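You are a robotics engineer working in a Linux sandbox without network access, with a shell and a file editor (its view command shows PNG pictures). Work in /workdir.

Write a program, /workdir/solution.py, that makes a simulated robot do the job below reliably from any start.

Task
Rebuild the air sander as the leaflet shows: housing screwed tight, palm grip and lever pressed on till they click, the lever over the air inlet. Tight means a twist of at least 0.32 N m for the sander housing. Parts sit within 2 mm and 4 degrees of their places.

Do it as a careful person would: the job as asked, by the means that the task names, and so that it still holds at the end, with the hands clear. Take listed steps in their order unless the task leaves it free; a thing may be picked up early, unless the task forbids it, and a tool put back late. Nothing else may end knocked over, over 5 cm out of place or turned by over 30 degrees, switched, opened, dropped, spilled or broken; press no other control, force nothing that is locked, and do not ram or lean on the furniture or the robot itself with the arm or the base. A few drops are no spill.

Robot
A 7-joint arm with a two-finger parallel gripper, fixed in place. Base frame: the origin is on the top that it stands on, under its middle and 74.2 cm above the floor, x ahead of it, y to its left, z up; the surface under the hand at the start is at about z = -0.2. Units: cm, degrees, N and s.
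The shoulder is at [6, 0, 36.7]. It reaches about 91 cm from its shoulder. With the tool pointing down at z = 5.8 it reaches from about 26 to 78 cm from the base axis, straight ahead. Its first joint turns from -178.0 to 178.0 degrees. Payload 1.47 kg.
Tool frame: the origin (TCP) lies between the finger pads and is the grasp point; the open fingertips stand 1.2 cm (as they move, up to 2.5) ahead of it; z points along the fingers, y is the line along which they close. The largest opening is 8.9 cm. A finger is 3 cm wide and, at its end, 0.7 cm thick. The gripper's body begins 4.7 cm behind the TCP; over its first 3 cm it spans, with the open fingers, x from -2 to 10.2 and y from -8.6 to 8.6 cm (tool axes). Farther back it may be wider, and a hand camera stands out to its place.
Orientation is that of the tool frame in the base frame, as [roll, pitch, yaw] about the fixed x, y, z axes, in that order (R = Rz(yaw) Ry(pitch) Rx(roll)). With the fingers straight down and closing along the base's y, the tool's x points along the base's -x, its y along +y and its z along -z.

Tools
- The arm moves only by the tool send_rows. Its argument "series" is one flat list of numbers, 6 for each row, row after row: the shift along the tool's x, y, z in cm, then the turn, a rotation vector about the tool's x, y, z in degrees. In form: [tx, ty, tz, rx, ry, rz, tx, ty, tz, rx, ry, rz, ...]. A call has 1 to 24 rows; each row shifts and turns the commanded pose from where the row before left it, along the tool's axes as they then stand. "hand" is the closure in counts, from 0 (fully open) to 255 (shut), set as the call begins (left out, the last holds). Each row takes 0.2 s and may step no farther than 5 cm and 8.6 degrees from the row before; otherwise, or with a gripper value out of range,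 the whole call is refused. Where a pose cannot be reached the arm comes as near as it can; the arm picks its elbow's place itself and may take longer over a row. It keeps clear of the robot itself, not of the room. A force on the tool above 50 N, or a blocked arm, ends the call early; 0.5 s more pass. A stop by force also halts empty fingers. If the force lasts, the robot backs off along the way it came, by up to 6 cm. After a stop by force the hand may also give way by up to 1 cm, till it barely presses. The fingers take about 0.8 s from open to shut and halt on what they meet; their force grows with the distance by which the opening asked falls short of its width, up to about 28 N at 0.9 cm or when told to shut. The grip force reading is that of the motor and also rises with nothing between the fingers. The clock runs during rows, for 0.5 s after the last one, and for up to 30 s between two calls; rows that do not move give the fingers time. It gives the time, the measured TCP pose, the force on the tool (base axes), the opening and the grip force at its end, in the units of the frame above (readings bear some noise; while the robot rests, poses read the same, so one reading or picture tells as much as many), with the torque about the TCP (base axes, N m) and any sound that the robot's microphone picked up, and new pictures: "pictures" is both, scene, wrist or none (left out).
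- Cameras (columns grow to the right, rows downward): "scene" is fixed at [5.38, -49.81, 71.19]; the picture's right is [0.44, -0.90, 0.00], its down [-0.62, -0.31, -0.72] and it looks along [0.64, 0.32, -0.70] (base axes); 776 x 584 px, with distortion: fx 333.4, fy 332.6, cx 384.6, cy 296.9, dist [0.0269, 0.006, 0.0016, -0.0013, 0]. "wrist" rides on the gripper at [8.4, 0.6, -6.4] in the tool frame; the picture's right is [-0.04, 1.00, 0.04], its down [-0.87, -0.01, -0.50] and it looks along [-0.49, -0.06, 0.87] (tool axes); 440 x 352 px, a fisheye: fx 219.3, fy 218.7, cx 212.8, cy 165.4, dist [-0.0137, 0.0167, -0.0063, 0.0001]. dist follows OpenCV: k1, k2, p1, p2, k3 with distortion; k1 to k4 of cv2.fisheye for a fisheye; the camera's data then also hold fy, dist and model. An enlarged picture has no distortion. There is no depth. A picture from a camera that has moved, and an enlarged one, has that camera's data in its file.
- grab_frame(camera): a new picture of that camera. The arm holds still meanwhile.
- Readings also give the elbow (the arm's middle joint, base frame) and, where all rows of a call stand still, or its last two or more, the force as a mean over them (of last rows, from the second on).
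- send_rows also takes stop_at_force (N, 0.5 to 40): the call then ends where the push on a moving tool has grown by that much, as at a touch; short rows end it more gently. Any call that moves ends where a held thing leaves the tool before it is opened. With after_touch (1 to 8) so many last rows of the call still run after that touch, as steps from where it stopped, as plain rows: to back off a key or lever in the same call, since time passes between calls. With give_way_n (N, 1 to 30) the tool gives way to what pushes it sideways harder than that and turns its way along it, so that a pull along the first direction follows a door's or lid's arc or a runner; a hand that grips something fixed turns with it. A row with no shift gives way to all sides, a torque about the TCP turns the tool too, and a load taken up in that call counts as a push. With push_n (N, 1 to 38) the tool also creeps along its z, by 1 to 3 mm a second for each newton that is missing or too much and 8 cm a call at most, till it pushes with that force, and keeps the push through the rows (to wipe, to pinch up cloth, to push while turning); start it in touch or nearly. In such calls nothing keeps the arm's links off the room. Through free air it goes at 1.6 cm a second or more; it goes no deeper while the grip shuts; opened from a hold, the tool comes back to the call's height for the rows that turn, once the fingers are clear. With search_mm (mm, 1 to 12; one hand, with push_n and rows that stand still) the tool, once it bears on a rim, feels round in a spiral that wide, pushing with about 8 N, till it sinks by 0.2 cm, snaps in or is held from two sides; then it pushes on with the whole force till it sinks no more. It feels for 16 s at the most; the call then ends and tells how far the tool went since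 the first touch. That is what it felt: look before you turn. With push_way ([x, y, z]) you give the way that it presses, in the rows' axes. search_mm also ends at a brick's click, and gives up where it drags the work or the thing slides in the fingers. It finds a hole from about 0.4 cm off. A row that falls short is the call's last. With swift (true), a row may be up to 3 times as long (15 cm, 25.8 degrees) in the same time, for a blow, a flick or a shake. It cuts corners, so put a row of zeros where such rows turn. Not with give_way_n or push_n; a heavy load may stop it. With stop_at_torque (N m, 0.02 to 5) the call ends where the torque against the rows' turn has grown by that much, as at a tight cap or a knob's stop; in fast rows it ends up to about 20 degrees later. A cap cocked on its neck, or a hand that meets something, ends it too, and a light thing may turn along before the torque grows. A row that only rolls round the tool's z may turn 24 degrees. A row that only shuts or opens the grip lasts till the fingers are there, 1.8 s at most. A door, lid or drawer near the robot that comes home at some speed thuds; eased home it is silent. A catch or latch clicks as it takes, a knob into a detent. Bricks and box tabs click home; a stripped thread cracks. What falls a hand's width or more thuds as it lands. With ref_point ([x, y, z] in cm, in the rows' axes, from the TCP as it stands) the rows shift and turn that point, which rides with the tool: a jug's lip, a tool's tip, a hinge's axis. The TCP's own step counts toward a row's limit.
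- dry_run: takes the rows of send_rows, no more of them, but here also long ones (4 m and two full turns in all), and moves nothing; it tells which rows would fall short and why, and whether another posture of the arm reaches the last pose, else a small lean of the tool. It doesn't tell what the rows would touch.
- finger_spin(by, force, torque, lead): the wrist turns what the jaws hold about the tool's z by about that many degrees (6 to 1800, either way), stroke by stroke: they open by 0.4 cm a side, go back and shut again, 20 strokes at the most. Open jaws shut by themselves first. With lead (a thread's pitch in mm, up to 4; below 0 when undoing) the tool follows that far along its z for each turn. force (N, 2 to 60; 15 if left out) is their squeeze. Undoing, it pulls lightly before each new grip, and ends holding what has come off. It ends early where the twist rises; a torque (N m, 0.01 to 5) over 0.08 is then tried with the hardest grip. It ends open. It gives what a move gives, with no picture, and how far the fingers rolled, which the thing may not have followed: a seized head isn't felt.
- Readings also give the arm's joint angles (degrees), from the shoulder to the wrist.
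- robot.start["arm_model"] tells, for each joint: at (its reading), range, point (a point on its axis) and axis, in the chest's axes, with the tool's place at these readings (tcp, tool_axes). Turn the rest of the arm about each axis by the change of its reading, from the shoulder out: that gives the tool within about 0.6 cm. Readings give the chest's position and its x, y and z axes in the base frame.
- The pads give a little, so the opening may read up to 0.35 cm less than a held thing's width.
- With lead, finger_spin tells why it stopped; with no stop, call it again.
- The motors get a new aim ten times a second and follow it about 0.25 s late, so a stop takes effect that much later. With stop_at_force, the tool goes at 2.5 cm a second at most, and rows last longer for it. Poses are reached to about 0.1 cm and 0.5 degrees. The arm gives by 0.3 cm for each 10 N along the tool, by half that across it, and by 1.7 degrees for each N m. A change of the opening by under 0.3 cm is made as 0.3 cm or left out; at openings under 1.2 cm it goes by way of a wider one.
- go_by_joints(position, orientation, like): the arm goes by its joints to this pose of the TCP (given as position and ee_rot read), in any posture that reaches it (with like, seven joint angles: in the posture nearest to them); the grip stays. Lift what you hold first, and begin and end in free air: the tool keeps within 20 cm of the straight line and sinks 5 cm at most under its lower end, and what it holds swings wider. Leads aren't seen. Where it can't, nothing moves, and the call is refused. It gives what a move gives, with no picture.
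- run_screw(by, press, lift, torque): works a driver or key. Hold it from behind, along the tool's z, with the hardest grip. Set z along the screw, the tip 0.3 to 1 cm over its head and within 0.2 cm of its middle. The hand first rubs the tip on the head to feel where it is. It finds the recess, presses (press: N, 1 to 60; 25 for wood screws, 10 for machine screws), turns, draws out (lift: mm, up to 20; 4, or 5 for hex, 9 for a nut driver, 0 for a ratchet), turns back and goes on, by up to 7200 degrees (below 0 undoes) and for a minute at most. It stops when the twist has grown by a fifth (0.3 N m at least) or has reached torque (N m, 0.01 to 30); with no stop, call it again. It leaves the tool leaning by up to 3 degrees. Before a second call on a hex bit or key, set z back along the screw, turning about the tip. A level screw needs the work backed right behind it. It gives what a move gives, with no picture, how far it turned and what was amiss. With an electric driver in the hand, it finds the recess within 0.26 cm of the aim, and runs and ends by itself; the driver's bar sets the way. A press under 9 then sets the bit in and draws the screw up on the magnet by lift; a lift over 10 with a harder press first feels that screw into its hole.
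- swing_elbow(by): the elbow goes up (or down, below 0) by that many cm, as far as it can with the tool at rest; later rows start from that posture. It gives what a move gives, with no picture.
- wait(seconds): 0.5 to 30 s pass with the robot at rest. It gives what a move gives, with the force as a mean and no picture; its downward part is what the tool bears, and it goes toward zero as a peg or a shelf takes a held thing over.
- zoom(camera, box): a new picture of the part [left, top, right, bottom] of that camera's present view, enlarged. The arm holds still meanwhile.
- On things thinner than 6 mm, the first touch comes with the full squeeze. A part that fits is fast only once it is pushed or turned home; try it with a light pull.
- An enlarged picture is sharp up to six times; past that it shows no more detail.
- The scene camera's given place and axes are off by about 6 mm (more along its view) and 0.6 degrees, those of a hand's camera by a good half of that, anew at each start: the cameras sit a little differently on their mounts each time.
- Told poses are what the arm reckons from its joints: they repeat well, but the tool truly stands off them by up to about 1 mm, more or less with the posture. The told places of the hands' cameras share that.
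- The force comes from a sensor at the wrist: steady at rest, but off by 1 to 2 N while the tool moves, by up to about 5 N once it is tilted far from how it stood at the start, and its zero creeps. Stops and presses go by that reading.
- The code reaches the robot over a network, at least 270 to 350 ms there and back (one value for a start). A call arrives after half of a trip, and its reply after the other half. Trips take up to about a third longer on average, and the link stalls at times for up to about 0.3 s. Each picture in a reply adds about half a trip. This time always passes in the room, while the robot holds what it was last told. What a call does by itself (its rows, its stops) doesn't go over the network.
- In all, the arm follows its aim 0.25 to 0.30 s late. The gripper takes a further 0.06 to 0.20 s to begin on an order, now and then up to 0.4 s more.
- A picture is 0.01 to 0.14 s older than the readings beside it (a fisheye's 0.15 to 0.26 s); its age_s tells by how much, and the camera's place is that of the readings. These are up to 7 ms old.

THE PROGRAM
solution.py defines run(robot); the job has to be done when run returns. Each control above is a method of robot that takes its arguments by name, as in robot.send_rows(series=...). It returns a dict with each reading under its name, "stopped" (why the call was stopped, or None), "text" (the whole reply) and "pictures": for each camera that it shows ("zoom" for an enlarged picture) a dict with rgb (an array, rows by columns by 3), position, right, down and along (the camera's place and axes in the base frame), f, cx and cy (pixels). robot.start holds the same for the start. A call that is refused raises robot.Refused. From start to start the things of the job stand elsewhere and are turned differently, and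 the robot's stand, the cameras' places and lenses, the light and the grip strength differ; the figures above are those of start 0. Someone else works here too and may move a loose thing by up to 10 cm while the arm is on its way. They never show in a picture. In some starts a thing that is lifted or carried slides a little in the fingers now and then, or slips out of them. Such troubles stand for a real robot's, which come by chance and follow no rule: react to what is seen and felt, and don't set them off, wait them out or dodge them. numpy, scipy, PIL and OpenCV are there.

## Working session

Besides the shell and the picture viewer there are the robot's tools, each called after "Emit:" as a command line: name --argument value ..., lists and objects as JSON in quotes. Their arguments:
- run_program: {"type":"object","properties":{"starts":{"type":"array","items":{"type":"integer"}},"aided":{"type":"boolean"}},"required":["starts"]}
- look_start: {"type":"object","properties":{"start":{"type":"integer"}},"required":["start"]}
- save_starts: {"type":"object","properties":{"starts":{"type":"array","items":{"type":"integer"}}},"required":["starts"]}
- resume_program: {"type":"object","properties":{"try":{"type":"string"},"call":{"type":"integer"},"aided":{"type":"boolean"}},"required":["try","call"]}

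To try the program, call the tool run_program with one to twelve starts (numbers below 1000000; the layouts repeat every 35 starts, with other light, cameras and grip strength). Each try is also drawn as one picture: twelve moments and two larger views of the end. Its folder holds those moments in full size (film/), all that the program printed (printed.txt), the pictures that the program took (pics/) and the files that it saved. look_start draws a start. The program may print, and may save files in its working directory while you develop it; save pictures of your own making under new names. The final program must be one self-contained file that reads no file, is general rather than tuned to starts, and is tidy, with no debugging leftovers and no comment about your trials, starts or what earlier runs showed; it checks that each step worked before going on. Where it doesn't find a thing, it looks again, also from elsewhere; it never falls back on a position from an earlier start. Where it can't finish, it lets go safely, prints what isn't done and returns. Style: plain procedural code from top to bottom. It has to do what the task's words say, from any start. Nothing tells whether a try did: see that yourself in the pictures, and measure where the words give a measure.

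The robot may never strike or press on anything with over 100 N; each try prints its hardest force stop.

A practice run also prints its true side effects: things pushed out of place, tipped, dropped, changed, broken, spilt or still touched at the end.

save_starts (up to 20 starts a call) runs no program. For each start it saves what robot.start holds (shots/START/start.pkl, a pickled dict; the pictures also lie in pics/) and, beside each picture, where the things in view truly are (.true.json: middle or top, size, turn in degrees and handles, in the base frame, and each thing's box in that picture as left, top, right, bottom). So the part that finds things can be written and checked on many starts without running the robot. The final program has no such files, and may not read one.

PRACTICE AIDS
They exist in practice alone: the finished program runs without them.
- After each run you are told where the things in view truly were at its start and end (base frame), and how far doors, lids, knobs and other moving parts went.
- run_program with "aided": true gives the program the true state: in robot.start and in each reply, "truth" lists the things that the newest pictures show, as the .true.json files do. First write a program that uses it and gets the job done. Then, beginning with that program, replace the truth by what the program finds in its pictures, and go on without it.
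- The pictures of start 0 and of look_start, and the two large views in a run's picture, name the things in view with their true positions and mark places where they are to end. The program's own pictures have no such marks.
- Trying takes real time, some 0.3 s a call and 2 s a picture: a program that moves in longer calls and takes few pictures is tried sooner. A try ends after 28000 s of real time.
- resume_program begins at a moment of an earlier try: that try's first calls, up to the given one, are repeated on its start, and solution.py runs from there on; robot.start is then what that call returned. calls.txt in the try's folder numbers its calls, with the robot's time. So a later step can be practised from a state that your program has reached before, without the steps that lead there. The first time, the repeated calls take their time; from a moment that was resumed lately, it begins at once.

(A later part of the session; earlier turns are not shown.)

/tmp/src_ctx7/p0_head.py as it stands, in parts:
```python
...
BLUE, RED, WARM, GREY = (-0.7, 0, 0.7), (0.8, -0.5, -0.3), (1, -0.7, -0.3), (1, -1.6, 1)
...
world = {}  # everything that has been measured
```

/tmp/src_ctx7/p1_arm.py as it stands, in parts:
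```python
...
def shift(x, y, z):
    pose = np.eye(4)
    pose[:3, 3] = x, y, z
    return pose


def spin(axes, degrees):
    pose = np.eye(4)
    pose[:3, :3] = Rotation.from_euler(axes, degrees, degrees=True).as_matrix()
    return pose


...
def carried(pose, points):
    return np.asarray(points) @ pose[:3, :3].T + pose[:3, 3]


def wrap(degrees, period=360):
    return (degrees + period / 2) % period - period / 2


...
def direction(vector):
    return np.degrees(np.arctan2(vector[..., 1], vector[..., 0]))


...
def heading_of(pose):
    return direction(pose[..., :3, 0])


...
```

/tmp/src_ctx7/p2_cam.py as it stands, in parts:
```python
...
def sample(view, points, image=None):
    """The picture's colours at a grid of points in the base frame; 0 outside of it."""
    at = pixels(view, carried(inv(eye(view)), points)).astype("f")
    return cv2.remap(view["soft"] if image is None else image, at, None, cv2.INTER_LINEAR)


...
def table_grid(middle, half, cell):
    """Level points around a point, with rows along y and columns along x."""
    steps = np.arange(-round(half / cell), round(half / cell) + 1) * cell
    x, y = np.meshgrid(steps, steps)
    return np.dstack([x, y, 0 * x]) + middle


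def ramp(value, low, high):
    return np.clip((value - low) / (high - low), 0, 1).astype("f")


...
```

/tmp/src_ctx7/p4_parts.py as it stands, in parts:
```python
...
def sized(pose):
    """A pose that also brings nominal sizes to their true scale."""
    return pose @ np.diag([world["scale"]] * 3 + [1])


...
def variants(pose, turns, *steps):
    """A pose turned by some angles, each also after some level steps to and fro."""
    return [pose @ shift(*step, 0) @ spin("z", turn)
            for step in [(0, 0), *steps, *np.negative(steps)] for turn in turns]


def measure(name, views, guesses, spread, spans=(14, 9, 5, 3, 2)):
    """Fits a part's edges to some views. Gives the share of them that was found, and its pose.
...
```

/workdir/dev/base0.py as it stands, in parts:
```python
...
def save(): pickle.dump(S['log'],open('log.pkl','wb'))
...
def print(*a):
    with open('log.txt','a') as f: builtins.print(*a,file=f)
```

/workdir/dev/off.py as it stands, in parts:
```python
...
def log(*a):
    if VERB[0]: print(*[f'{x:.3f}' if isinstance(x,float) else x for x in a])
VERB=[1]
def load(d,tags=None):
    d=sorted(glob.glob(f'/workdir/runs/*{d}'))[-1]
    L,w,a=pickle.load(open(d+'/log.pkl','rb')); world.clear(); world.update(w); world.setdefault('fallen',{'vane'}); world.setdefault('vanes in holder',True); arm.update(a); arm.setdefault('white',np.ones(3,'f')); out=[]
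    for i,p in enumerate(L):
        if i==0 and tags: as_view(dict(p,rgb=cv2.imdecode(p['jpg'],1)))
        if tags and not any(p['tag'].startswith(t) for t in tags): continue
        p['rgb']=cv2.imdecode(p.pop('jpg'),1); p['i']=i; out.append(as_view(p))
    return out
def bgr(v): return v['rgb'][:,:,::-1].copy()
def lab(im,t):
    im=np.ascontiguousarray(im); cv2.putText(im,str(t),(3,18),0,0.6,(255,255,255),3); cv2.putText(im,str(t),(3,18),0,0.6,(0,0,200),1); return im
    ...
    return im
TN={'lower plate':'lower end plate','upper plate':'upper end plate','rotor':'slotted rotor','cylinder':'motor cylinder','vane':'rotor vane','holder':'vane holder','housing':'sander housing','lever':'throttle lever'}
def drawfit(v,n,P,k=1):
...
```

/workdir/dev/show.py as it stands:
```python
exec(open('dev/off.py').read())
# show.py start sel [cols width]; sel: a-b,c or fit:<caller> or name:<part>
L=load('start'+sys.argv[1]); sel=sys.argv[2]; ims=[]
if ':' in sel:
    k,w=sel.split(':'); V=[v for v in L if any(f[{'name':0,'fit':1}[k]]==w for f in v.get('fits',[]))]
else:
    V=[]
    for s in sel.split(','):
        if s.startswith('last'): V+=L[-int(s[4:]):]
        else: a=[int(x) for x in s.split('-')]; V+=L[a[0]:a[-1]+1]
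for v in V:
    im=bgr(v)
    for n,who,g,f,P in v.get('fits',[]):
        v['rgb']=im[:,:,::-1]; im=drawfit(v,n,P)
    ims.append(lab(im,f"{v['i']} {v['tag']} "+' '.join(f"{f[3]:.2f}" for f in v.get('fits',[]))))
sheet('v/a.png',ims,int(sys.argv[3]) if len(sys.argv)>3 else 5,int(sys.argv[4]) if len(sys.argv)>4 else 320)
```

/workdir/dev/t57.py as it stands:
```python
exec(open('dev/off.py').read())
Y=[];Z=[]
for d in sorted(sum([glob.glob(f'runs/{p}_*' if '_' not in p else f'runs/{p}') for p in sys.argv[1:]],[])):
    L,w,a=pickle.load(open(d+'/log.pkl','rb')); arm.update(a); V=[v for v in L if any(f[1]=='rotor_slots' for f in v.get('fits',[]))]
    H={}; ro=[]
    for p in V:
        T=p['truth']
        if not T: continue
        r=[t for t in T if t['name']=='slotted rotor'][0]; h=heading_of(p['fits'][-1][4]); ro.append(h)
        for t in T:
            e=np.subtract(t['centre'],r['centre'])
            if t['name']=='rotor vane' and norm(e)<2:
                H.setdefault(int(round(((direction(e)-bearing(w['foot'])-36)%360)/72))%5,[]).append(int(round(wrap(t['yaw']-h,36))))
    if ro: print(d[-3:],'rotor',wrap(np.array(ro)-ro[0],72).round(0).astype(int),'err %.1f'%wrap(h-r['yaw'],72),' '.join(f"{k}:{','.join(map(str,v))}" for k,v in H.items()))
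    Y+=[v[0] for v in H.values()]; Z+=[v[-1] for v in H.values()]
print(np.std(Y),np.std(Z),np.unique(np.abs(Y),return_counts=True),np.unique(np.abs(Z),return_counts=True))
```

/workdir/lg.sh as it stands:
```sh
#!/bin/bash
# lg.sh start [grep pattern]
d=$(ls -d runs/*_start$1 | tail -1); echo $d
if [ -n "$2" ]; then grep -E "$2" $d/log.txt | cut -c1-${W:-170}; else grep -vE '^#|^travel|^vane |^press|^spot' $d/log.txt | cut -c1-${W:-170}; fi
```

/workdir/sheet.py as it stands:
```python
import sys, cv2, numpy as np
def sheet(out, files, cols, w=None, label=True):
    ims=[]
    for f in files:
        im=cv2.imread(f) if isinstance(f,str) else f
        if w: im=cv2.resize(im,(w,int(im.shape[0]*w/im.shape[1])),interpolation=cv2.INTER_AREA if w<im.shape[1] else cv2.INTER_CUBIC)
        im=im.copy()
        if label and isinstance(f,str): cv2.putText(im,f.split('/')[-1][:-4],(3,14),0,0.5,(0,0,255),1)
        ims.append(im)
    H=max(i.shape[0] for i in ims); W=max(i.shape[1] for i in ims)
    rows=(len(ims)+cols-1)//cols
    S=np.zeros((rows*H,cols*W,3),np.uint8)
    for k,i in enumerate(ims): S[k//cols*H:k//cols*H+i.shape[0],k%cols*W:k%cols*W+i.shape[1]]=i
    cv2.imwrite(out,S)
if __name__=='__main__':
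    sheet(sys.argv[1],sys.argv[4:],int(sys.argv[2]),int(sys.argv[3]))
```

View /workdir/v/a.png

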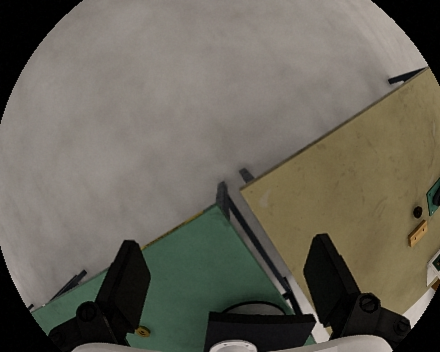

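```bash
cd /workdir && python3 dev/t57.py 041 2>&1 | tail -13; W=190 ./lg.sh 304 "^slots|^stroke"; python3 dev/show.py 304 fit:rotor_slots 4 300
```

```text
293 rotor [  0   2   2   3   4 -16] err 0.4 2:-1,0,-2,-2,5 3:1,-1,-2,4 1:-1,-2,5 0:0,5 4:1
295 rotor [ 0  0  0 -3 -7 14] err 0.5 2:0,0,0,2,-6 1:0,2,4,-6 3:1,2,-6 4:4,-6 0:-1
299 rotor [  0   0   1   0   0   0 -24] err 0.1 2:0,0,0,0,-1,5 1:0,0,0,-1,5 3:0,0,0,6 0:-2,5 4:0
300 rotor [0 0 0 0 0 0 0 0 0 0 0 0 0 0 0 0 0 0 0 0 0 0 0 0 0 0 0 0 0 0] err -0.3 
302 rotor [  0   1   1   0   0 -18] err -0.1 2:0,0,0,1,5 1:0,0,1,5 3:1,2,5 0:1,5 4:-3
304 rotor [  0   0   1   0  -1  -1  18  18 -14  22 -10] err 0.2 2:0,-1,-1,0,0,-5,-5,-5,-3,-5 1:-1,-1,0,0,-5,-5,-4,-3,-2 3:-2,0,0,-5,-5,0,-3,0 4:1,1,-5,-5,-3,-5,-2 0:0,0,-3,0,-2
307 rotor [  0   1   2   3   2 -18] err 0.2 2:1,-1,-1,0,5 1:-1,-1,0,6 3:-1,1,6 0:-2,5 4:-1
312 rotor [ 0 -1 -1 -2 -2  0 17 17  6] err -0.3 2:-3,-3,-3,-2,-4,-7,-7,-6 1:-1,0,-2,-6,-6,-6 3:0,-2,-6,-6,-6 4:0,-7,-7,-6 0:-3,-3,-3
318 rotor [  0   1   4   4   4 -13] err 0.6 2:-1,-2,-3,-2,5 3:0,-1,-1,5 1:2,2,5 0:-2,5 4:-3
321 rotor [ 0  0  0 -1 -1 19] err 0.0 2:0,0,0,0,-5 1:2,2,2,-5 3:1,1,-5 4:0,-5 0:-1
325 rotor [ 0  0 -1 -2 -2 18] err 0.1 2:0,1,2,2,-5 3:1,2,1,-5 1:1,1,-5 4:1,-5 0:0
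1.3753544997563356 4.644825077438331 (array([0, 1, 2, 3, 4]), array([18, 21,  6,  4,  1])) (array([0, 1, 2, 3, 4, 5, 6]), array([ 3,  4,  3,  3,  1, 25, 11]))
runs/041_start304
slots 0.723 67.119 [-0.038 -0.214  0.001] [-0.047 -0.049 -0.059 -0.053 -0.043] -0.053 [0.693 1.055 0.592 0.771 0.733]
slots 0.761 67.464 [-0.047  0.155  0.001] [-0.048 -0.048  0.685 -0.056 -0.05 ] -0.048 [0.723 1.042 0.878 0.751 0.713]
slots 0.852 -3.685 [-0.265 -0.457  0.001] [-0.044 -0.047  0.679  0.687 -0.059] -0.052 [0.707 0.725 0.854 0.923 0.76 ]
slots 0.781 66.969 [-0.241  0.317  0.001] [-0.047  0.683  0.688  0.686 -0.045] -0.050 [0.726 0.872 0.831 0.797 0.705]
slots 0.845 65.953 [-0.534 -0.404  0.001] [-0.051  0.683  0.69   0.69   0.682] -0.052 [0.705 0.854 0.877 0.837 0.854]
slots 0.871 65.886 [-0.639 -0.444  0.001] [-0.051  0.684  0.684  0.685  0.682] -0.052 [0.703 0.879 0.868 0.832 0.858]
slots 0.910 13.107 [-0.444 -0.271  0.001] [0.685 0.677 0.685 0.689 0.676] -0.048 [0.89  0.384 0.802 0.826 0.844]
slots 0.877 13.082 [-0.456 -0.281  0.001] [0.685 0.68  0.688 0.692 0.682] -0.050 [0.884 0.383 0.793 0.806 0.864]
stroke 180.186 0.060 None
slots 0.877 53.085 [-0.453  0.162  0.001] [0.679 0.685 0.683 0.685 0.686] -0.049 [0.725 0.902 0.836 0.469 0.765]
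stroke 179.886 0.060 None
slots 0.839 17.281 [-0.263 -0.033  0.001] [0.682 0.672 0.683 0.693 0.681] -0.055 [0.752 0.483 0.871 0.802 0.794]
stroke 179.786 0.040 None
slots 0.961 57.157 [-0.236 -0.239  0.001] [0.681 0.676 0.682 0.682 0.68 ] -0.051 [0.705 0.889 0.802 0.493 0.733]
stroke 180.086 0.040 None
```

View /workdir/v/a.png

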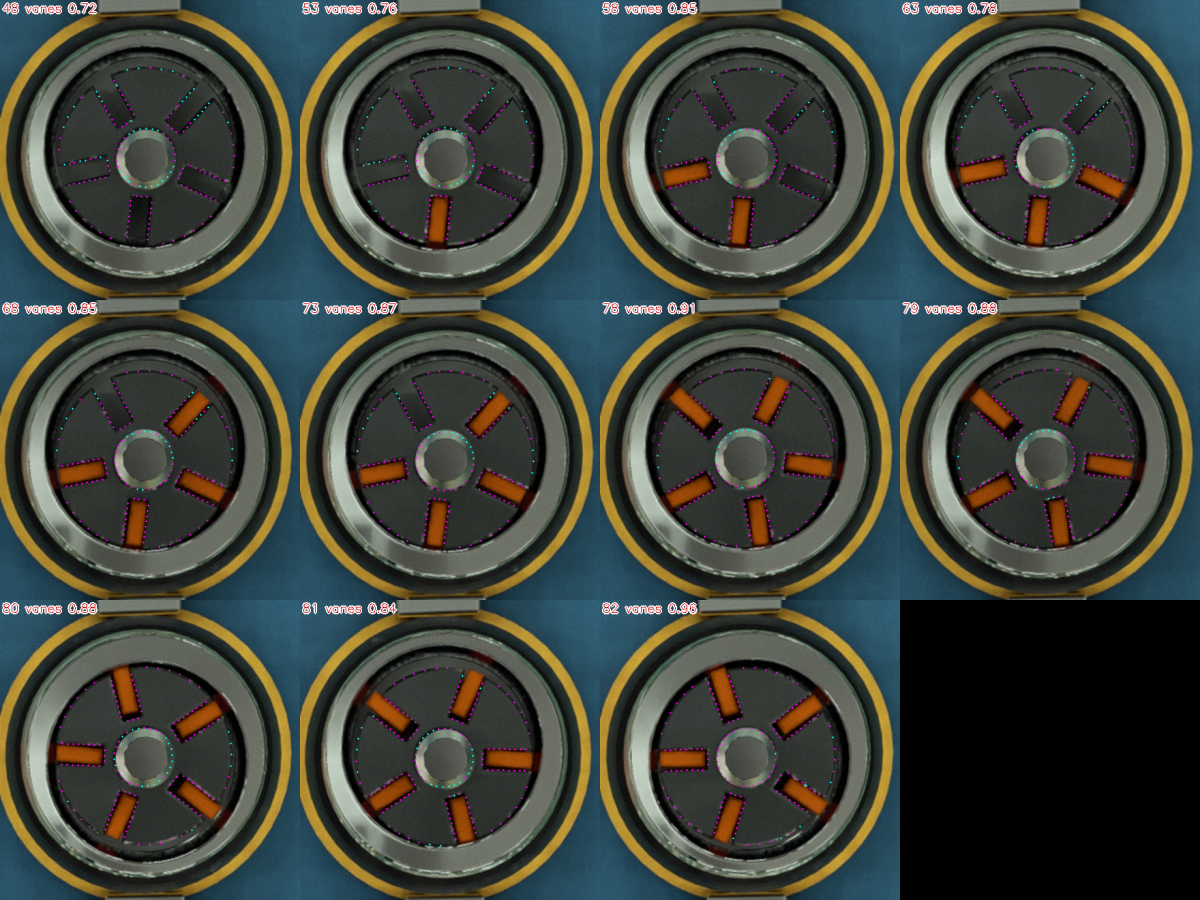

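```bash
cd /workdir && cat > dev/t58.py <<'EOF'
exec(open('dev/off.py').read())
VERB[0]=0
E=[]
for d in sorted(sum([glob.glob(f'runs/{p}_*' if '_' not in p else f'runs/{p}') for p in sys.argv[1:]],[])):
    L=load(d[5:],['vanes']); V=[v for v in L if any(f[1] in('rotor_slots',) for f in v.get('fits',[]))]
    if not V or not V[-1]['truth']: continue
    v=V[-1]; rotor=[f for f in v['fits'] if f[0]=='rotor'][0][4]
    T=v['truth']; r=[t for t in T if t['name']=='slotted rotor'][0]; o=[]
    for t in T:
        e=np.subtract(t['centre'],r['centre'])
        if t['name']=='rotor vane' and norm(e)<2:
            s=round((direction(e)-heading_of(rotor))/72)*72
            seat=rotor@spin('z',s)@shift(1.1*world['scale'],0,0)
            f,P=measure('vane',[v],variants(seat,[0],(0.15,0)),(0.15,0.04,0.003,0.05,0.05,5),(7,4,3,2))
            D=inv(seat)@P; y=wrap(t['yaw']-heading_of(seat),180)
            o.append('%.2f %+.2f(%+.2f) %+.1f(%+.1f)|'%(f,D[0,3],norm(e[:2])-1.1*world['scale'],heading_of(D),y)); E.append((D[0,3],norm(e[:2])-1.1*world['scale'],heading_of(D),y,f))
    if '-v' in sys.argv: print(d[-3:],*o)
E=np.array(E); print(len(E),'radial err',(E[:,0]-E[:,1]).mean(),(E[:,0]-E[:,1]).std(),'yaw err',(E[:,2]-E[:,3]).std(),abs(E[:,2]-E[:,3]).max(),np.polyfit(E[:,3],E[:,2],1),'found',np.percentile(E[:,4],[0,5,50])); print(np.sort(E[:,0]).round(2)[[0,1,2,len(E)//2]],np.sort(E[:,0]).round(2)[-14:])
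EOF
python3 dev/t58.py 035 036; python3 dev/t58.py 041; python3 - <<'EOF'
exec(open('dev/off.py').read())
import re
for d in sorted(glob.glob('runs/041_*')):
    t=open(d+'/log.txt').read().splitlines(); w=pickle.load(open(d+'/log.pkl','rb'))[1]
    for i,l in enumerate(t):
        if 'ref_point' in l:
            o=[]
            for k in (i-3,i-1,i,i+1):
                p,F=[np.array(eval(x)) for x in re.findall(r'\[[^\]]*\]',t[k])[:2]]; e=p-w['foot']; a=direction(e); f=carried(spin('z',-a),F)
                if k==i-3: a0=a
                o.append('r%.2f a%+.1f F%+.1f,%+.1f |'%(norm(e[:2])-1.05-1.1*w['scale'],wrap(a-a0),f[0],f[1]))
            print(d[-3:],*o)
EOF
```

```text
111 radial err 0.0007689334913238257 0.07579259994192115 yaw err 1.7058941387486604 4.981662729917852 [0.57  0.028] found [0.556 0.625 0.792]
[-0.19 -0.17 -0.16  0.  ] [0.09 0.1  0.1  0.1  0.11 0.13 0.13 0.14 0.14 0.16 0.16 0.19 0.2  0.22]
50 radial err 0.01154671201099453 0.059020805460707065 yaw err 1.9605007616454229 4.791482624137116 [0.712 0.103] found [0.611 0.625 0.75 ]
[-0.03 -0.03 -0.03  0.02] [0.04 0.06 0.08 0.08 0.09 0.09 0.1  0.1  0.12 0.13 0.14 0.15 0.16 0.24]
293 r0.08 a+0.0 F-0.1,+0.2 | r-0.02 a-0.2 F+2.0,+0.0 | r-0.03 a-21.2 F+2.8,+1.3 | r-0.09 a-19.6 F-0.1,+0.4 |
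295 r0.09 a+0.0 F-0.1,+0.2 | r0.05 a+0.4 F+1.5,+0.2 | r0.06 a+20.5 F+3.1,-0.2 | r-0.03 a+20.5 F+0.4,+0.1 |
299 r-0.01 a+0.0 F+0.6,-0.0 | r-0.05 a+0.3 F+2.5,-0.3 | r-0.05 a-21.4 F+3.3,+0.8 | r-0.08 a-20.9 F+0.5,-0.0 |
302 r0.10 a+0.0 F-0.1,+0.2 | r0.03 a-1.4 F+0.3,+0.1 | r0.02 a-21.5 F+0.5,+0.2 | r0.02 a-21.3 F-0.2,+0.1 |
304 r0.07 a+0.0 F-0.7,+0.3 | r0.05 a+0.6 F+0.9,+0.3 | r0.03 a+20.1 F+2.1,-0.6 | r-0.05 a+21.8 F-0.6,+0.6 |
307 r0.00 a+0.0 F-0.9,-0.3 | r-0.10 a-0.0 F+0.4,-0.3 | r-0.05 a-20.0 F-0.9,-0.6 | r-0.05 a-20.6 F-0.8,-0.6 |
312 r0.07 a+0.0 F-0.2,+1.1 | r-0.05 a-0.1 F-0.1,+0.9 | r-0.03 a+20.2 F+0.2,+0.7 | r-0.04 a+20.2 F+0.2,+1.0 |
318 r0.12 a+0.0 F-0.1,-0.0 | r0.04 a+0.9 F+0.5,+0.1 | r0.03 a-20.6 F-0.2,+0.2 | r0.04 a-20.4 F-0.2,+0.2 |
321 r0.11 a+0.0 F-1.3,-0.4 | r0.02 a+1.1 F-0.3,-0.1 | r0.04 a+21.4 F+0.2,+0.1 | r0.03 a+21.0 F-0.5,+0.1 |
325 r0.15 a+0.0 F-0.3,-0.1 | r0.07 a+0.1 F+0.0,-0.2 | r0.03 a+19.8 F+0.3,-0.7 | r0.04 a+19.8 F+0.3,-0.7 |
```

```bash
cd /workdir && grep -n "SLIP\|left the tool" runs/041_start300/log.txt | cut -c1-80; awk '/^#288 /,/^#322 /' runs/041_start300/log.txt | grep -v "^travel\|wait\|go_b\|^slots" | cut -c1-190; python3 dev/show.py 300 name:vane 4 300 >/dev/null; python3 - <<'EOF'
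exec(open('dev/off.py').read())
L=load('041_start300',['vanes']); print(world['green'],world['table'],world['scale'])
sheet('v/a.png',[lab(bgr(v),v['i']) for v in L[1:13]],6,220)
print([ (t['centre'],t['yaw'],t['tilt']) for t in L[5]['truth'] if 'vane' in t['name']])
EOF
```

```text
414:#290 476.5 go_b [24.15, 24.84, 8.72] F [-0.7, -0.3, 0.1] Tz 0.010 w 0.000 [ 
#288 472.5 send [20.39, 22.3, 4.42] F [-0.3, 0.0, -0.1] Tz 0.020 w 0.290  
#289 474.8 send [20.39, 22.29, 7.74] F [-0.4, 0.0, 0.3] Tz 0.010 w 0.290 {'stop_at_force': 10} 
EV lost
#292 480.1 send [24.05, 24.75, 8.67] F [-0.6, 0.0, 0.0] Tz 0.020 w 8.870 {'hand': 0} 
#295 pic 53 zoom vanes
#298 pic 54 zoom vanes
spot holder 0.943 [21.238 25.319 -0.103] 0.000
#299 pic 55 zoom vanes
#302 pic 56 zoom vanes
fit holder 0.975 0.961 1.100 -0.136 TRUE err [0.3 1.2 1. ] yaw -1 tilt 0
vanes 4
#305 pic 57 zoom vanes
spot vane 0.773 [20.05  23.75  -0.481] 90.000
#306 pic 58 zoom vanes
#309 pic 59 zoom vanes
fit vane 0.790 0.731 95.563 1.116 TRUE err [0.1 1.2 2.9] yaw 0 tilt 90
fit vane 0.593 0.543 23.860 0.438 TRUE err [-2.3 -0.7  2.4] yaw -7 tilt 90
fit vane 0.576 0.329 103.641 0.801 TRUE err [0.2 1.1 3.3] yaw 84 tilt 90
fit vane 0.913 0.880 92.172 2.069 TRUE err [ 1.1  1.4 12.2] yaw 0 tilt 90
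fit vane 0.642 0.576 94.838 2.919 TRUE err [ 2.8  1.7 24.2] yaw -6 tilt 90
fit vane 0.641 0.580 17.892 3.578 TRUE err [ 1.9  0.5 35.5] yaw -2 tilt 90
move vane cost 1.147 opening 3.428
#310 516.6 send [21.33, 26.79, 21.32] F [-0.6, 0.2, 0.4] Tz 0.030 w 3.440 {'hand': 157} 
#312 519.7 send [20.38, 23.97, 7.67] F [-0.5, 0.2, 0.0] Tz 0.020 w 3.440  
#313 522.5 send [20.41, 23.95, 4.1] F [-0.6, 0.1, 0.1] Tz 0.020 w 3.440 {'stop_at_force': 4} 
#314 524.8 send [20.39, 23.93, 4.1] F [-0.5, -0.1, 0.2] Tz 0.020 w 0.000 {'hand': 255} 
EV nogrip
#315 526.3 send [20.38, 23.94, 8.53] F [-0.4, 0.0, 0.1] Tz 0.010 w 0.000  
#316 528.4 send [20.39, 23.96, 8.5] F [-0.3, 0.1, 0.0] Tz 0.010 w 8.870 {'hand': 0} 
#319 pic 60 zoom vanes
#322 pic 61 zoom vanes
[np.float32(-0.35556483), np.float32(-0.33119965), np.float32(4.7179213)] -0.6302133377854784 1.0396259322537704
[([21.2, 25.2, -0.2], 54.0, 0)]
```

View /workdir/v/a.png

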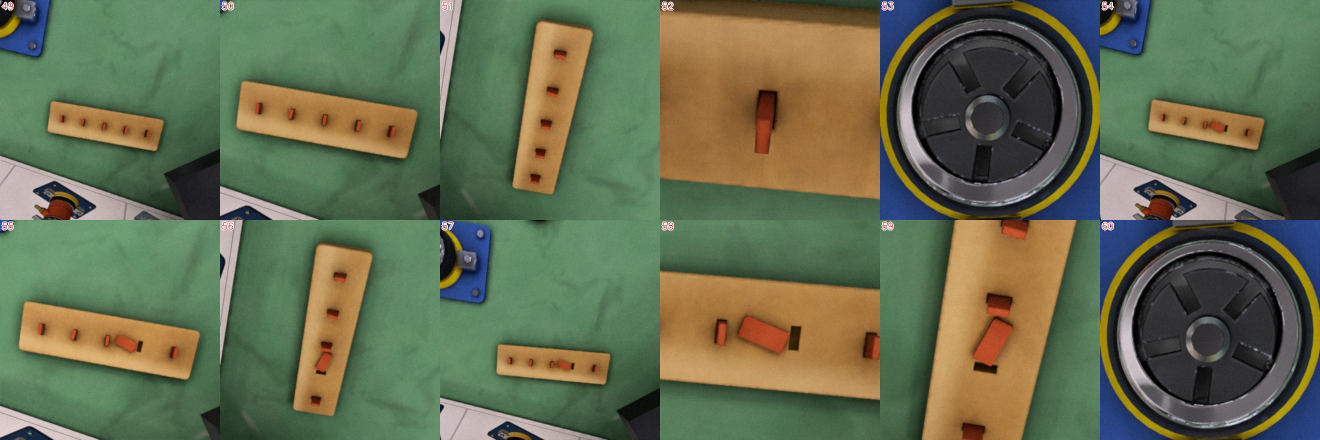

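```bash
cd /workdir && grep -A22 "move holder cost 120" runs/041_start312/log.txt | grep -v "wait\|pic" | cut -c1-150 | head -16; echo; awk '/===== end/,0' runs/041_start312/log.txt | grep "^move\|^travel.*ends \[.*-\|^fit\|force on\|limit\|hand': 255" | cut -c1-210 | head -30; grep -B4 -A3 "^#835" runs/041_start312/log.txt | cut -c1-200
```

```text
move holder cost 120.571 opening 6.958
#280 458.4 send [21.73, 16.85, 22.25] F [-0.8, -0.1, 0.0] Tz 0.010 w 6.990 {'hand': 55} 
travel [20.764 18.96   7.312] ends [2.791 0.94 ] gap 0.740 via 0
#281 460.5 go_b [20.78, 18.99, 7.33] F [-0.8, 0.0, -0.1] Tz 0.000 w 6.990 [ 54   9   0 158  -6  33  -4] 
again holder 0.990
#284 463.4 send [20.79, 19.04, 6.42] F [-0.8, 0.2, -0.3] Tz 0.010 w 6.990  
#285 466.3 send [20.75, 18.95, 2.85] F [-0.8, 0.3, 0.0] Tz 0.020 w 6.990 {'stop_at_force': 4} 
#286 468.4 send [20.79, 18.97, 2.89] F [-0.9, -0.4, 3.3] Tz 0.030 w 4.370 {'hand': 255} 
#287 469.9 send [20.79, 18.94, 4.0] F [-0.8, 0.2, -0.6] Tz 0.000 w 4.370  
#288 472.2 send [20.68, 18.93, 7.35] F [-0.8, 0.1, -0.8] Tz 0.010 w 4.370 {'stop_at_force': 10} 
travel [25.705 22.842  7.39 ] ends [-0.159  4.233] gap -0.359 via 0
#289 474.6 go_b [25.77, 22.9, 7.37] F [-0.9, 0.1, -0.8] Tz -0.030 w 4.370 [ 55  13   0 153 -41  29 -30] 
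#290 479.6 send [25.76, 22.81, 2.9] F [-0.7, 0.1, -0.1] Tz -0.020 w 4.370 {'stop_at_force': 3} stopped in row 19: TOUCH
#291 481.4 send [25.76, 22.81, 2.89] F [-0.9, 0.0, -0.2] Tz -0.030 w 5.570 {'hand': 95} 
#292 483.3 send [24.88, 24.03, 9.37] F [-0.7, 0.1, -0.3] Tz -0.030 w 5.570  
#293 485.0 send [24.89, 24.05, 9.35] F [-0.8, 0.0, -0.3] Tz -0.030 w 8.880 {'hand': 0} 

fit holder 0.751 0.999 0.067 -0.030 TRUE err [0.2 1.1 0.6] yaw 0 tilt 0
move holder cost 52.968 opening 6.958
#769 1345.3 send [25.91, 22.38, 2.93] F [-1.3, 1.8, 3.1] Tz 0.040 w 4.390 {'hand': 255} 
travel [19.727 18.995  7.43 ] ends [ 4.945 -0.124] gap -0.324 via 0
fit holder 0.771 0.999 0.136 -0.045 TRUE err [0.3 0.8 0.5] yaw -0 tilt 0
move holder cost 73.449 opening 6.958
#790 1385.5 send [27.34, 18.29, 2.42] F [-0.9, 0.7, -0.2] Tz -0.010 w 4.370 {'hand': 255} 
travel [19.976 14.759  6.92 ] ends [  3.451 -99.   ] gap -99.200 via 0
travel [21.362 15.333  6.92 ] ends [  3.451 -99.   ] gap -99.200 via 0
travel [20.55  16.145  6.92 ] ends [  3.451 -99.   ] gap -99.200 via 0
travel [19.402 16.145  6.92 ] ends [  3.451 -99.   ] gap -99.200 via 0
fit holder 0.775 0.999 0.075 -0.004 TRUE err [0.7 1.  0.9] yaw -0 tilt 0
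move holder cost 73.452 opening 6.958
#811 1426.8 send [27.25, 18.38, 2.44] F [-1.1, 0.9, -0.4] Tz 0.000 w 4.370 {'hand': 255} 
travel [19.903 14.877  6.94 ] ends [  3.517 -99.   ] gap -99.200 via 0
travel [21.289 15.451  6.94 ] ends [  3.517 -99.   ] gap -99.200 via 0
travel [20.477 16.263  6.94 ] ends [  3.517 -99.   ] gap -99.200 via 0
travel [19.329 16.263  6.94 ] ends [  3.517 -99.   ] gap -99.200 via 0
fit holder 0.760 0.999 0.063 -0.012 TRUE err [0.2 1.4 0.7] yaw -0 tilt 0
move holder cost 73.452 opening 6.958
#832 1467.8 send [27.31, 18.45, 2.44] F [-1.4, 1.4, -0.3] Tz -0.010 w 4.370 {'hand': 255} 
travel [20.011 14.848  6.94 ] ends [  3.514 -99.   ] gap -99.200 via 0
travel [21.397 15.422  6.94 ] ends [  3.514 -99.   ] gap -99.200 via 0
travel [20.585 16.234  6.94 ] ends [  3.514 -99.   ] gap -99.200 via 0
travel [19.437 16.234  6.94 ] ends [  3.514 -99.   ] gap -99.200 via 0
#835 1476.8 send [27.46, 18.45, 2.43] F [-1.1, 0.7, -0.7] Tz -0.020 w 4.370 {'stop_at_force': 3} stops so far: 1, the hardest at 70 N | stopped in row 20: the force on the tool passed its limit at 70 N (the rea
travel [20.011 14.848  6.94 ] ends [  3.514 -99.   ] gap -99.200 via 0
travel [21.397 15.422  6.94 ] ends [  3.514 -99.   ] gap -99.200 via 0
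travel [20.585 16.234  6.94 ] ends [  3.514 -99.   ] gap -99.200 via 0
travel [19.437 16.234  6.94 ] ends [  3.514 -99.   ] gap -99.200 via 0
#835 1476.8 send [27.46, 18.45, 2.43] F [-1.1, 0.7, -0.7] Tz -0.020 w 4.370 {'stop_at_force': 3} stops so far: 1, the hardest at 70 N | stopped in row 20: the force on the tool passed its limit at 70 
#836 1478.8 send [27.43, 18.44, 2.42] F [-1.1, 0.8, -0.3] Tz 0.000 w 5.590 {'hand': 95} stops so far: 1, the hardest at 70 N
#837 1480.7 send [27.38, 18.4, 9.18] F [-1.0, 0.8, -0.4] Tz -0.010 w 5.590  stops so far: 1, the hardest at 70 N
#838 1482.4 send [27.4, 18.41, 9.17] F [-1.1, 0.6, -0.3] Tz -0.010 w 8.880 {'hand': 0} stops so far: 1, the hardest at 70 N
```

```bash
cd /workdir && python3 -c "
from PIL import Image; import glob
f=sorted(glob.glob('runs/041_start312/film/*')); print(f[:2],f[-2:])
a=[Image.open(x).convert('RGB') for x in (f[0],f[-1])]; a=[i.resize((600,int(600*i.size[1]/i.size[0]))) for i in a]
o=Image.new('RGB',(1200,a[0].size[1])); o.paste(a[0],(0,0)); o.paste(a[1],(600,0)); o.save('v/a.png')"
```

```text
['runs/041_start312/film/00_0s.png', 'runs/041_start312/film/01_44s.png'] ['runs/041_start312/film/10_1262s.png', 'runs/041_start312/film/11_1487s.png']
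```

View /workdir/v/a.png

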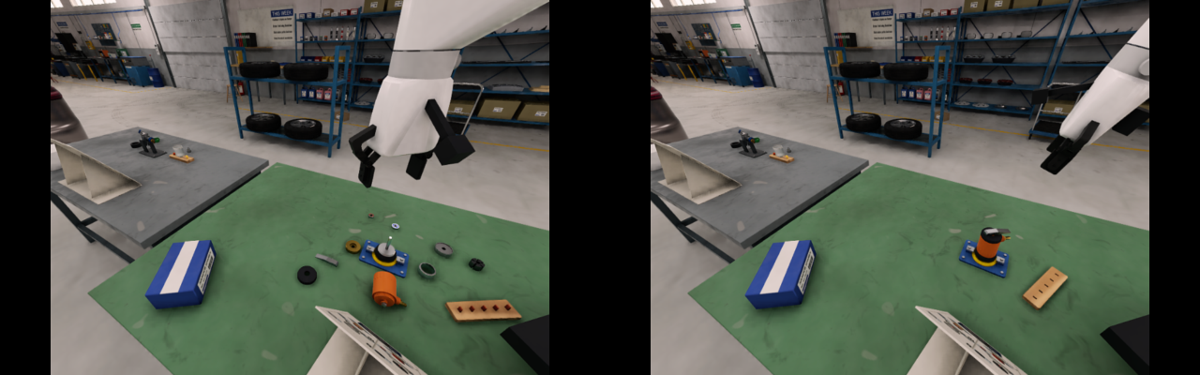

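```bash
cd /workdir && grep "^#83[0-5]\|^#814\|^#793\|^#827" runs/041_start312/log.txt | cut -c1-420; grep -h "passed its limit" runs/0[234]*/log.txt | sed 's/stops so far[^|]*|//' | cut -c1-175; grep -l "passed its limit" runs/0[234]*/log.txt | tr '\n' ' '; ls -d runs/0[234]* | wc -l
```

```text
#793 1394.6 send [27.38, 18.31, 2.41] F [-1.1, 0.7, -0.7] Tz 0.000 w 4.370 {'stop_at_force': 3} stopped in row 20: TOUCH
#814 1435.7 send [27.33, 18.45, 2.45] F [-2.0, 0.9, 2.2] Tz -0.020 w 4.370 {'stop_at_force': 3} stopped in row 19: TOUCH
#827 1459.9 go_b [27.28, 18.43, 6.9] F [-1.2, 0.6, -0.3] Tz -0.010 w 6.990 [ 41   8   0 166   1   6 -70] 
#830 1462.9 send [27.31, 18.37, 6.07] F [-1.2, 0.7, -0.3] Tz 0.000 w 6.990  
#831 1465.5 send [27.32, 18.45, 2.43] F [-1.1, 0.9, -0.3] Tz 0.000 w 6.990 {'stop_at_force': 4} 
#832 1467.8 send [27.31, 18.45, 2.44] F [-1.4, 1.4, -0.3] Tz -0.010 w 4.370 {'hand': 255} 
#833 1469.3 send [27.29, 18.43, 3.69] F [-1.0, 0.6, -0.8] Tz 0.000 w 4.370  
#834 1471.6 send [27.28, 18.39, 6.94] F [-1.0, 0.8, -0.7] Tz -0.020 w 4.370 {'stop_at_force': 10} 
#835 1476.8 send [27.46, 18.45, 2.43] F [-1.1, 0.7, -0.7] Tz -0.020 w 4.370 {'stop_at_force': 3} stops so far: 1, the hardest at 70 N | stopped in row 20: the force on the tool passed its limit at 70 N (the readings are from after the stop); the commanded pose is now the measured one
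#133 208.4 send [49.77, -26.19, 7.66] F [-0.7, 0.1, 2.6] Tz -0.010 w 1.320   stopped in row 3: the force on the tool passed its limit at 50 N (the readings are from after the 
#493 802.1 send [41.81, 38.57, 11.2] F [-0.1, 0.4, 0.0] Tz 0.020 w 1.270   | stopped in row 1: the force on the tool passed its limit at 50 N (the readings are from after the 
#638 1032.0 go_b [46.96, 52.42, 4.99] F [12.7, 0.7, 10.1] Tz 0.790 w 5.550 [ 70  74 -22 103   4 -58  21]  stopped: the force on the tool passed its limit at 85 N (the readings
#512 828.7 send [49.57, 26.88, 9.71] F [-0.4, 0.2, -0.1] Tz -0.050 w 0.960   stopped in row 3: the force on the tool passed its limit at 59 N (the readings are from after the 
#513 830.2 go_b [49.51, 26.77, 9.64] F [-0.4, 1.3, 0.0] Tz 0.040 w 0.960 [ 29  29   3 121  -1  27   0]  stopped: the force on the tool passed its limit at 56 N (the readings a
#514 831.5 go_b [48.78, 26.28, 9.47] F [-9.6, -3.6, 3.4] Tz 0.030 w 0.000 [ 30  27   2 126  -1  22  -4]  stopped: the force on the tool passed its limit at 66 N (the readings 
#611 982.9 send [22.99, -37.95, 11.47] F [-0.1, -0.1, 2.3] Tz 0.030 w 5.440   stopped in row 5: the force on the tool passed its limit at 60 N (the readings are from after the
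#615 1004.3 send [23.18, -38.18, 12.54] F [0.9, -2.8, 5.2] Tz -0.030 w 3.760   stopped in row 4: the force on the tool passed its limit at 122 N (the readings are from after t
#618 1007.8 send [23.07, -37.95, 13.81] F [-1.3, 0.7, 3.8] Tz 0.010 w 0.000   stopped in row 2: the force on the tool passed its limit at 53 N (the readings are from after the
#548 948.2 send [50.12, -4.64, 10.92] F [-0.3, 0.2, 0.0] Tz 0.010 w 1.250   | stopped in row 3: the force on the tool passed its limit at 50 N (the readings are from after the
#552 954.3 send [50.09, -4.63, 10.92] F [-1.4, 0.4, 1.9] Tz 0.010 w 1.250   stopped in row 3: the force on the tool passed its limit at 50 N (the readings are from after the s
#556 960.1 send [50.13, -4.62, 10.93] F [0.0, 0.2, -0.2] Tz 0.010 w 1.250   stopped in row 3: the force on the tool passed its limit at 50 N (the readings are from after the s
#578 955.7 send [45.74, 27.44, 10.42] F [0.3, 0.7, 0.3] Tz -0.020 w 1.270   | stopped in row 4: the force on the tool passed its limit at 50 N (the readings are from after the
#488 778.8 send [50.24, -10.16, 10.8] F [-0.3, -0.5, 0.4] Tz -0.010 w 1.320   | stopped in row 3: the force on the tool passed its limit at 50 N (the readings are from after t
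#127 201.7 send [23.0, -37.89, 7.44] F [-0.7, -0.6, 0.9] Tz -0.050 w 0.920   stopped in row 3: the force on the tool passed its limit at 57 N (the readings are from after the 
#835 1476.8 send [27.46, 18.45, 2.43] F [-1.1, 0.7, -0.7] Tz -0.020 w 4.370 {'stop_at_force': 3}  stopped in row 20: the force on the tool passed its limit at 70 N (the readin
runs/026_start177/log.txt runs/032_start228/log.txt runs/033_start22/log.txt runs/034_start233/log.txt runs/034_start240/log.txt runs/035_start254/log.txt runs/035_start257/log.txt runs/036_start271/log.txt runs/036_start275/log.txt runs/041_start312/log.txt 107
```

```bash
cd /workdir && cat > dev/t58.py <<'EOF'
exec(open('dev/off.py').read())
VERB[0]=0
import os
def data(p):
    D=[]
    for d in sorted(glob.glob(f'runs/{p}_*')):
        L=load(d[5:],['vanes']); V=[v for v in L if any(f[1] in('rotor_slots',) for f in v.get('fits',[]))]
        if not V or not V[-1]['truth']: continue
        v=V[-1]; rotor=[f for f in v['fits'] if f[0]=='rotor'][0][4]
        T=v['truth']; r=[t for t in T if t['name']=='slotted rotor'][0]
        for t in T:
            e=np.subtract(t['centre'],r['centre'])
            if t['name']=='rotor vane' and norm(e)<2:
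                s=round((direction(e)-heading_of(rotor))/72)*72
                patch=sample(v,carried(sized(rotor)@spin('z',s),table_grid([1.1,0,1.79],0.7,0.02)[20:-20]))
                D.append((patch,norm(e[:2])-1.1*world['scale'],wrap(t['yaw']-heading_of(rotor)-s,180),d[-3:]))
    return D
E=[]
for p in sys.argv[1:]:
    f=f'/tmp/vp{p}.pkl'
    if not os.path.exists(f): pickle.dump(data(p),open(f,'wb'))
    for patch,r,y,s in pickle.load(open(f,'rb')):
        w=patch@WARM; top=ramp(w/w.max(),0.5,0.8); m=cv2.moments(top)
        root=(w[12:19].mean(0)[:45]/w.max()); root=0.02*(1-ramp(root,0.5,0.8)).sum()-0.71+0.398
        E.append((m['m10']/m['m00']*.02-.7,r,np.degrees(.5*np.arctan2(2*m['mu11'],m['mu20']-m['mu02'])),y,root,int(s)))
E=np.array(E); print(len(E),'radial err',(E[:,0]-E[:,1]).mean(),(E[:,0]-E[:,1]).std(),'root',(E[:,4]-E[:,1]).mean(),(E[:,4]-E[:,1]).std(),'yaw err',(E[:,2]-E[:,3]).std(),abs(E[:,2]-E[:,3]).max(),np.polyfit(E[:,3],E[:,2],1)); i=E[:,0].argsort(); print(E[i[[0,1,len(E)//2]],0]); print(E[i[-12:]][:,[0,4,1,5]].T.round(2))
EOF
python3 dev/t58.py 035 036; python3 dev/t58.py 041
```

```text
111 radial err 0.023126889507106698 0.038128218089288714 root 0.042315641779028794 0.03920384140404645 yaw err 0.4991659417272237 1.1416337589959276 [ 0.834 -0.119]
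[-0.001  0.002  0.023]
[[  0.09   0.1    0.11   0.11   0.11   0.11   0.12   0.13   0.13   0.23   0.24   0.3 ]
 [  0.1    0.11   0.12   0.12   0.12   0.13   0.13   0.15   0.16   0.24   0.26   0.31]
 [  0.04   0.12   0.06   0.09   0.09   0.08   0.02   0.1    0.06   0.2    0.26   0.26]
 [249.   261.   261.   275.   250.   247.   256.   268.   271.   259.   274.   288.  ]]
50 radial err 0.01742960908756349 0.03765480061727136 root 0.03470082892303625 0.037755380694874496 yaw err 0.6926039501581139 1.4077280766916562 [ 0.883 -0.072]
[0.003 0.004 0.036]
[[  0.05   0.06   0.06   0.06   0.07   0.08   0.09   0.09   0.1    0.1    0.11   0.14]
 [  0.07   0.07   0.07   0.08   0.08   0.09   0.1    0.11   0.11   0.11   0.12   0.17]
 [  0.05   0.03   0.04   0.06   0.11  -0.     0.11   0.03   0.1    0.06   0.16   0.09]
 [321.   295.   312.   295.   293.   304.   299.   312.   304.   318.   312.   304.  ]]
```

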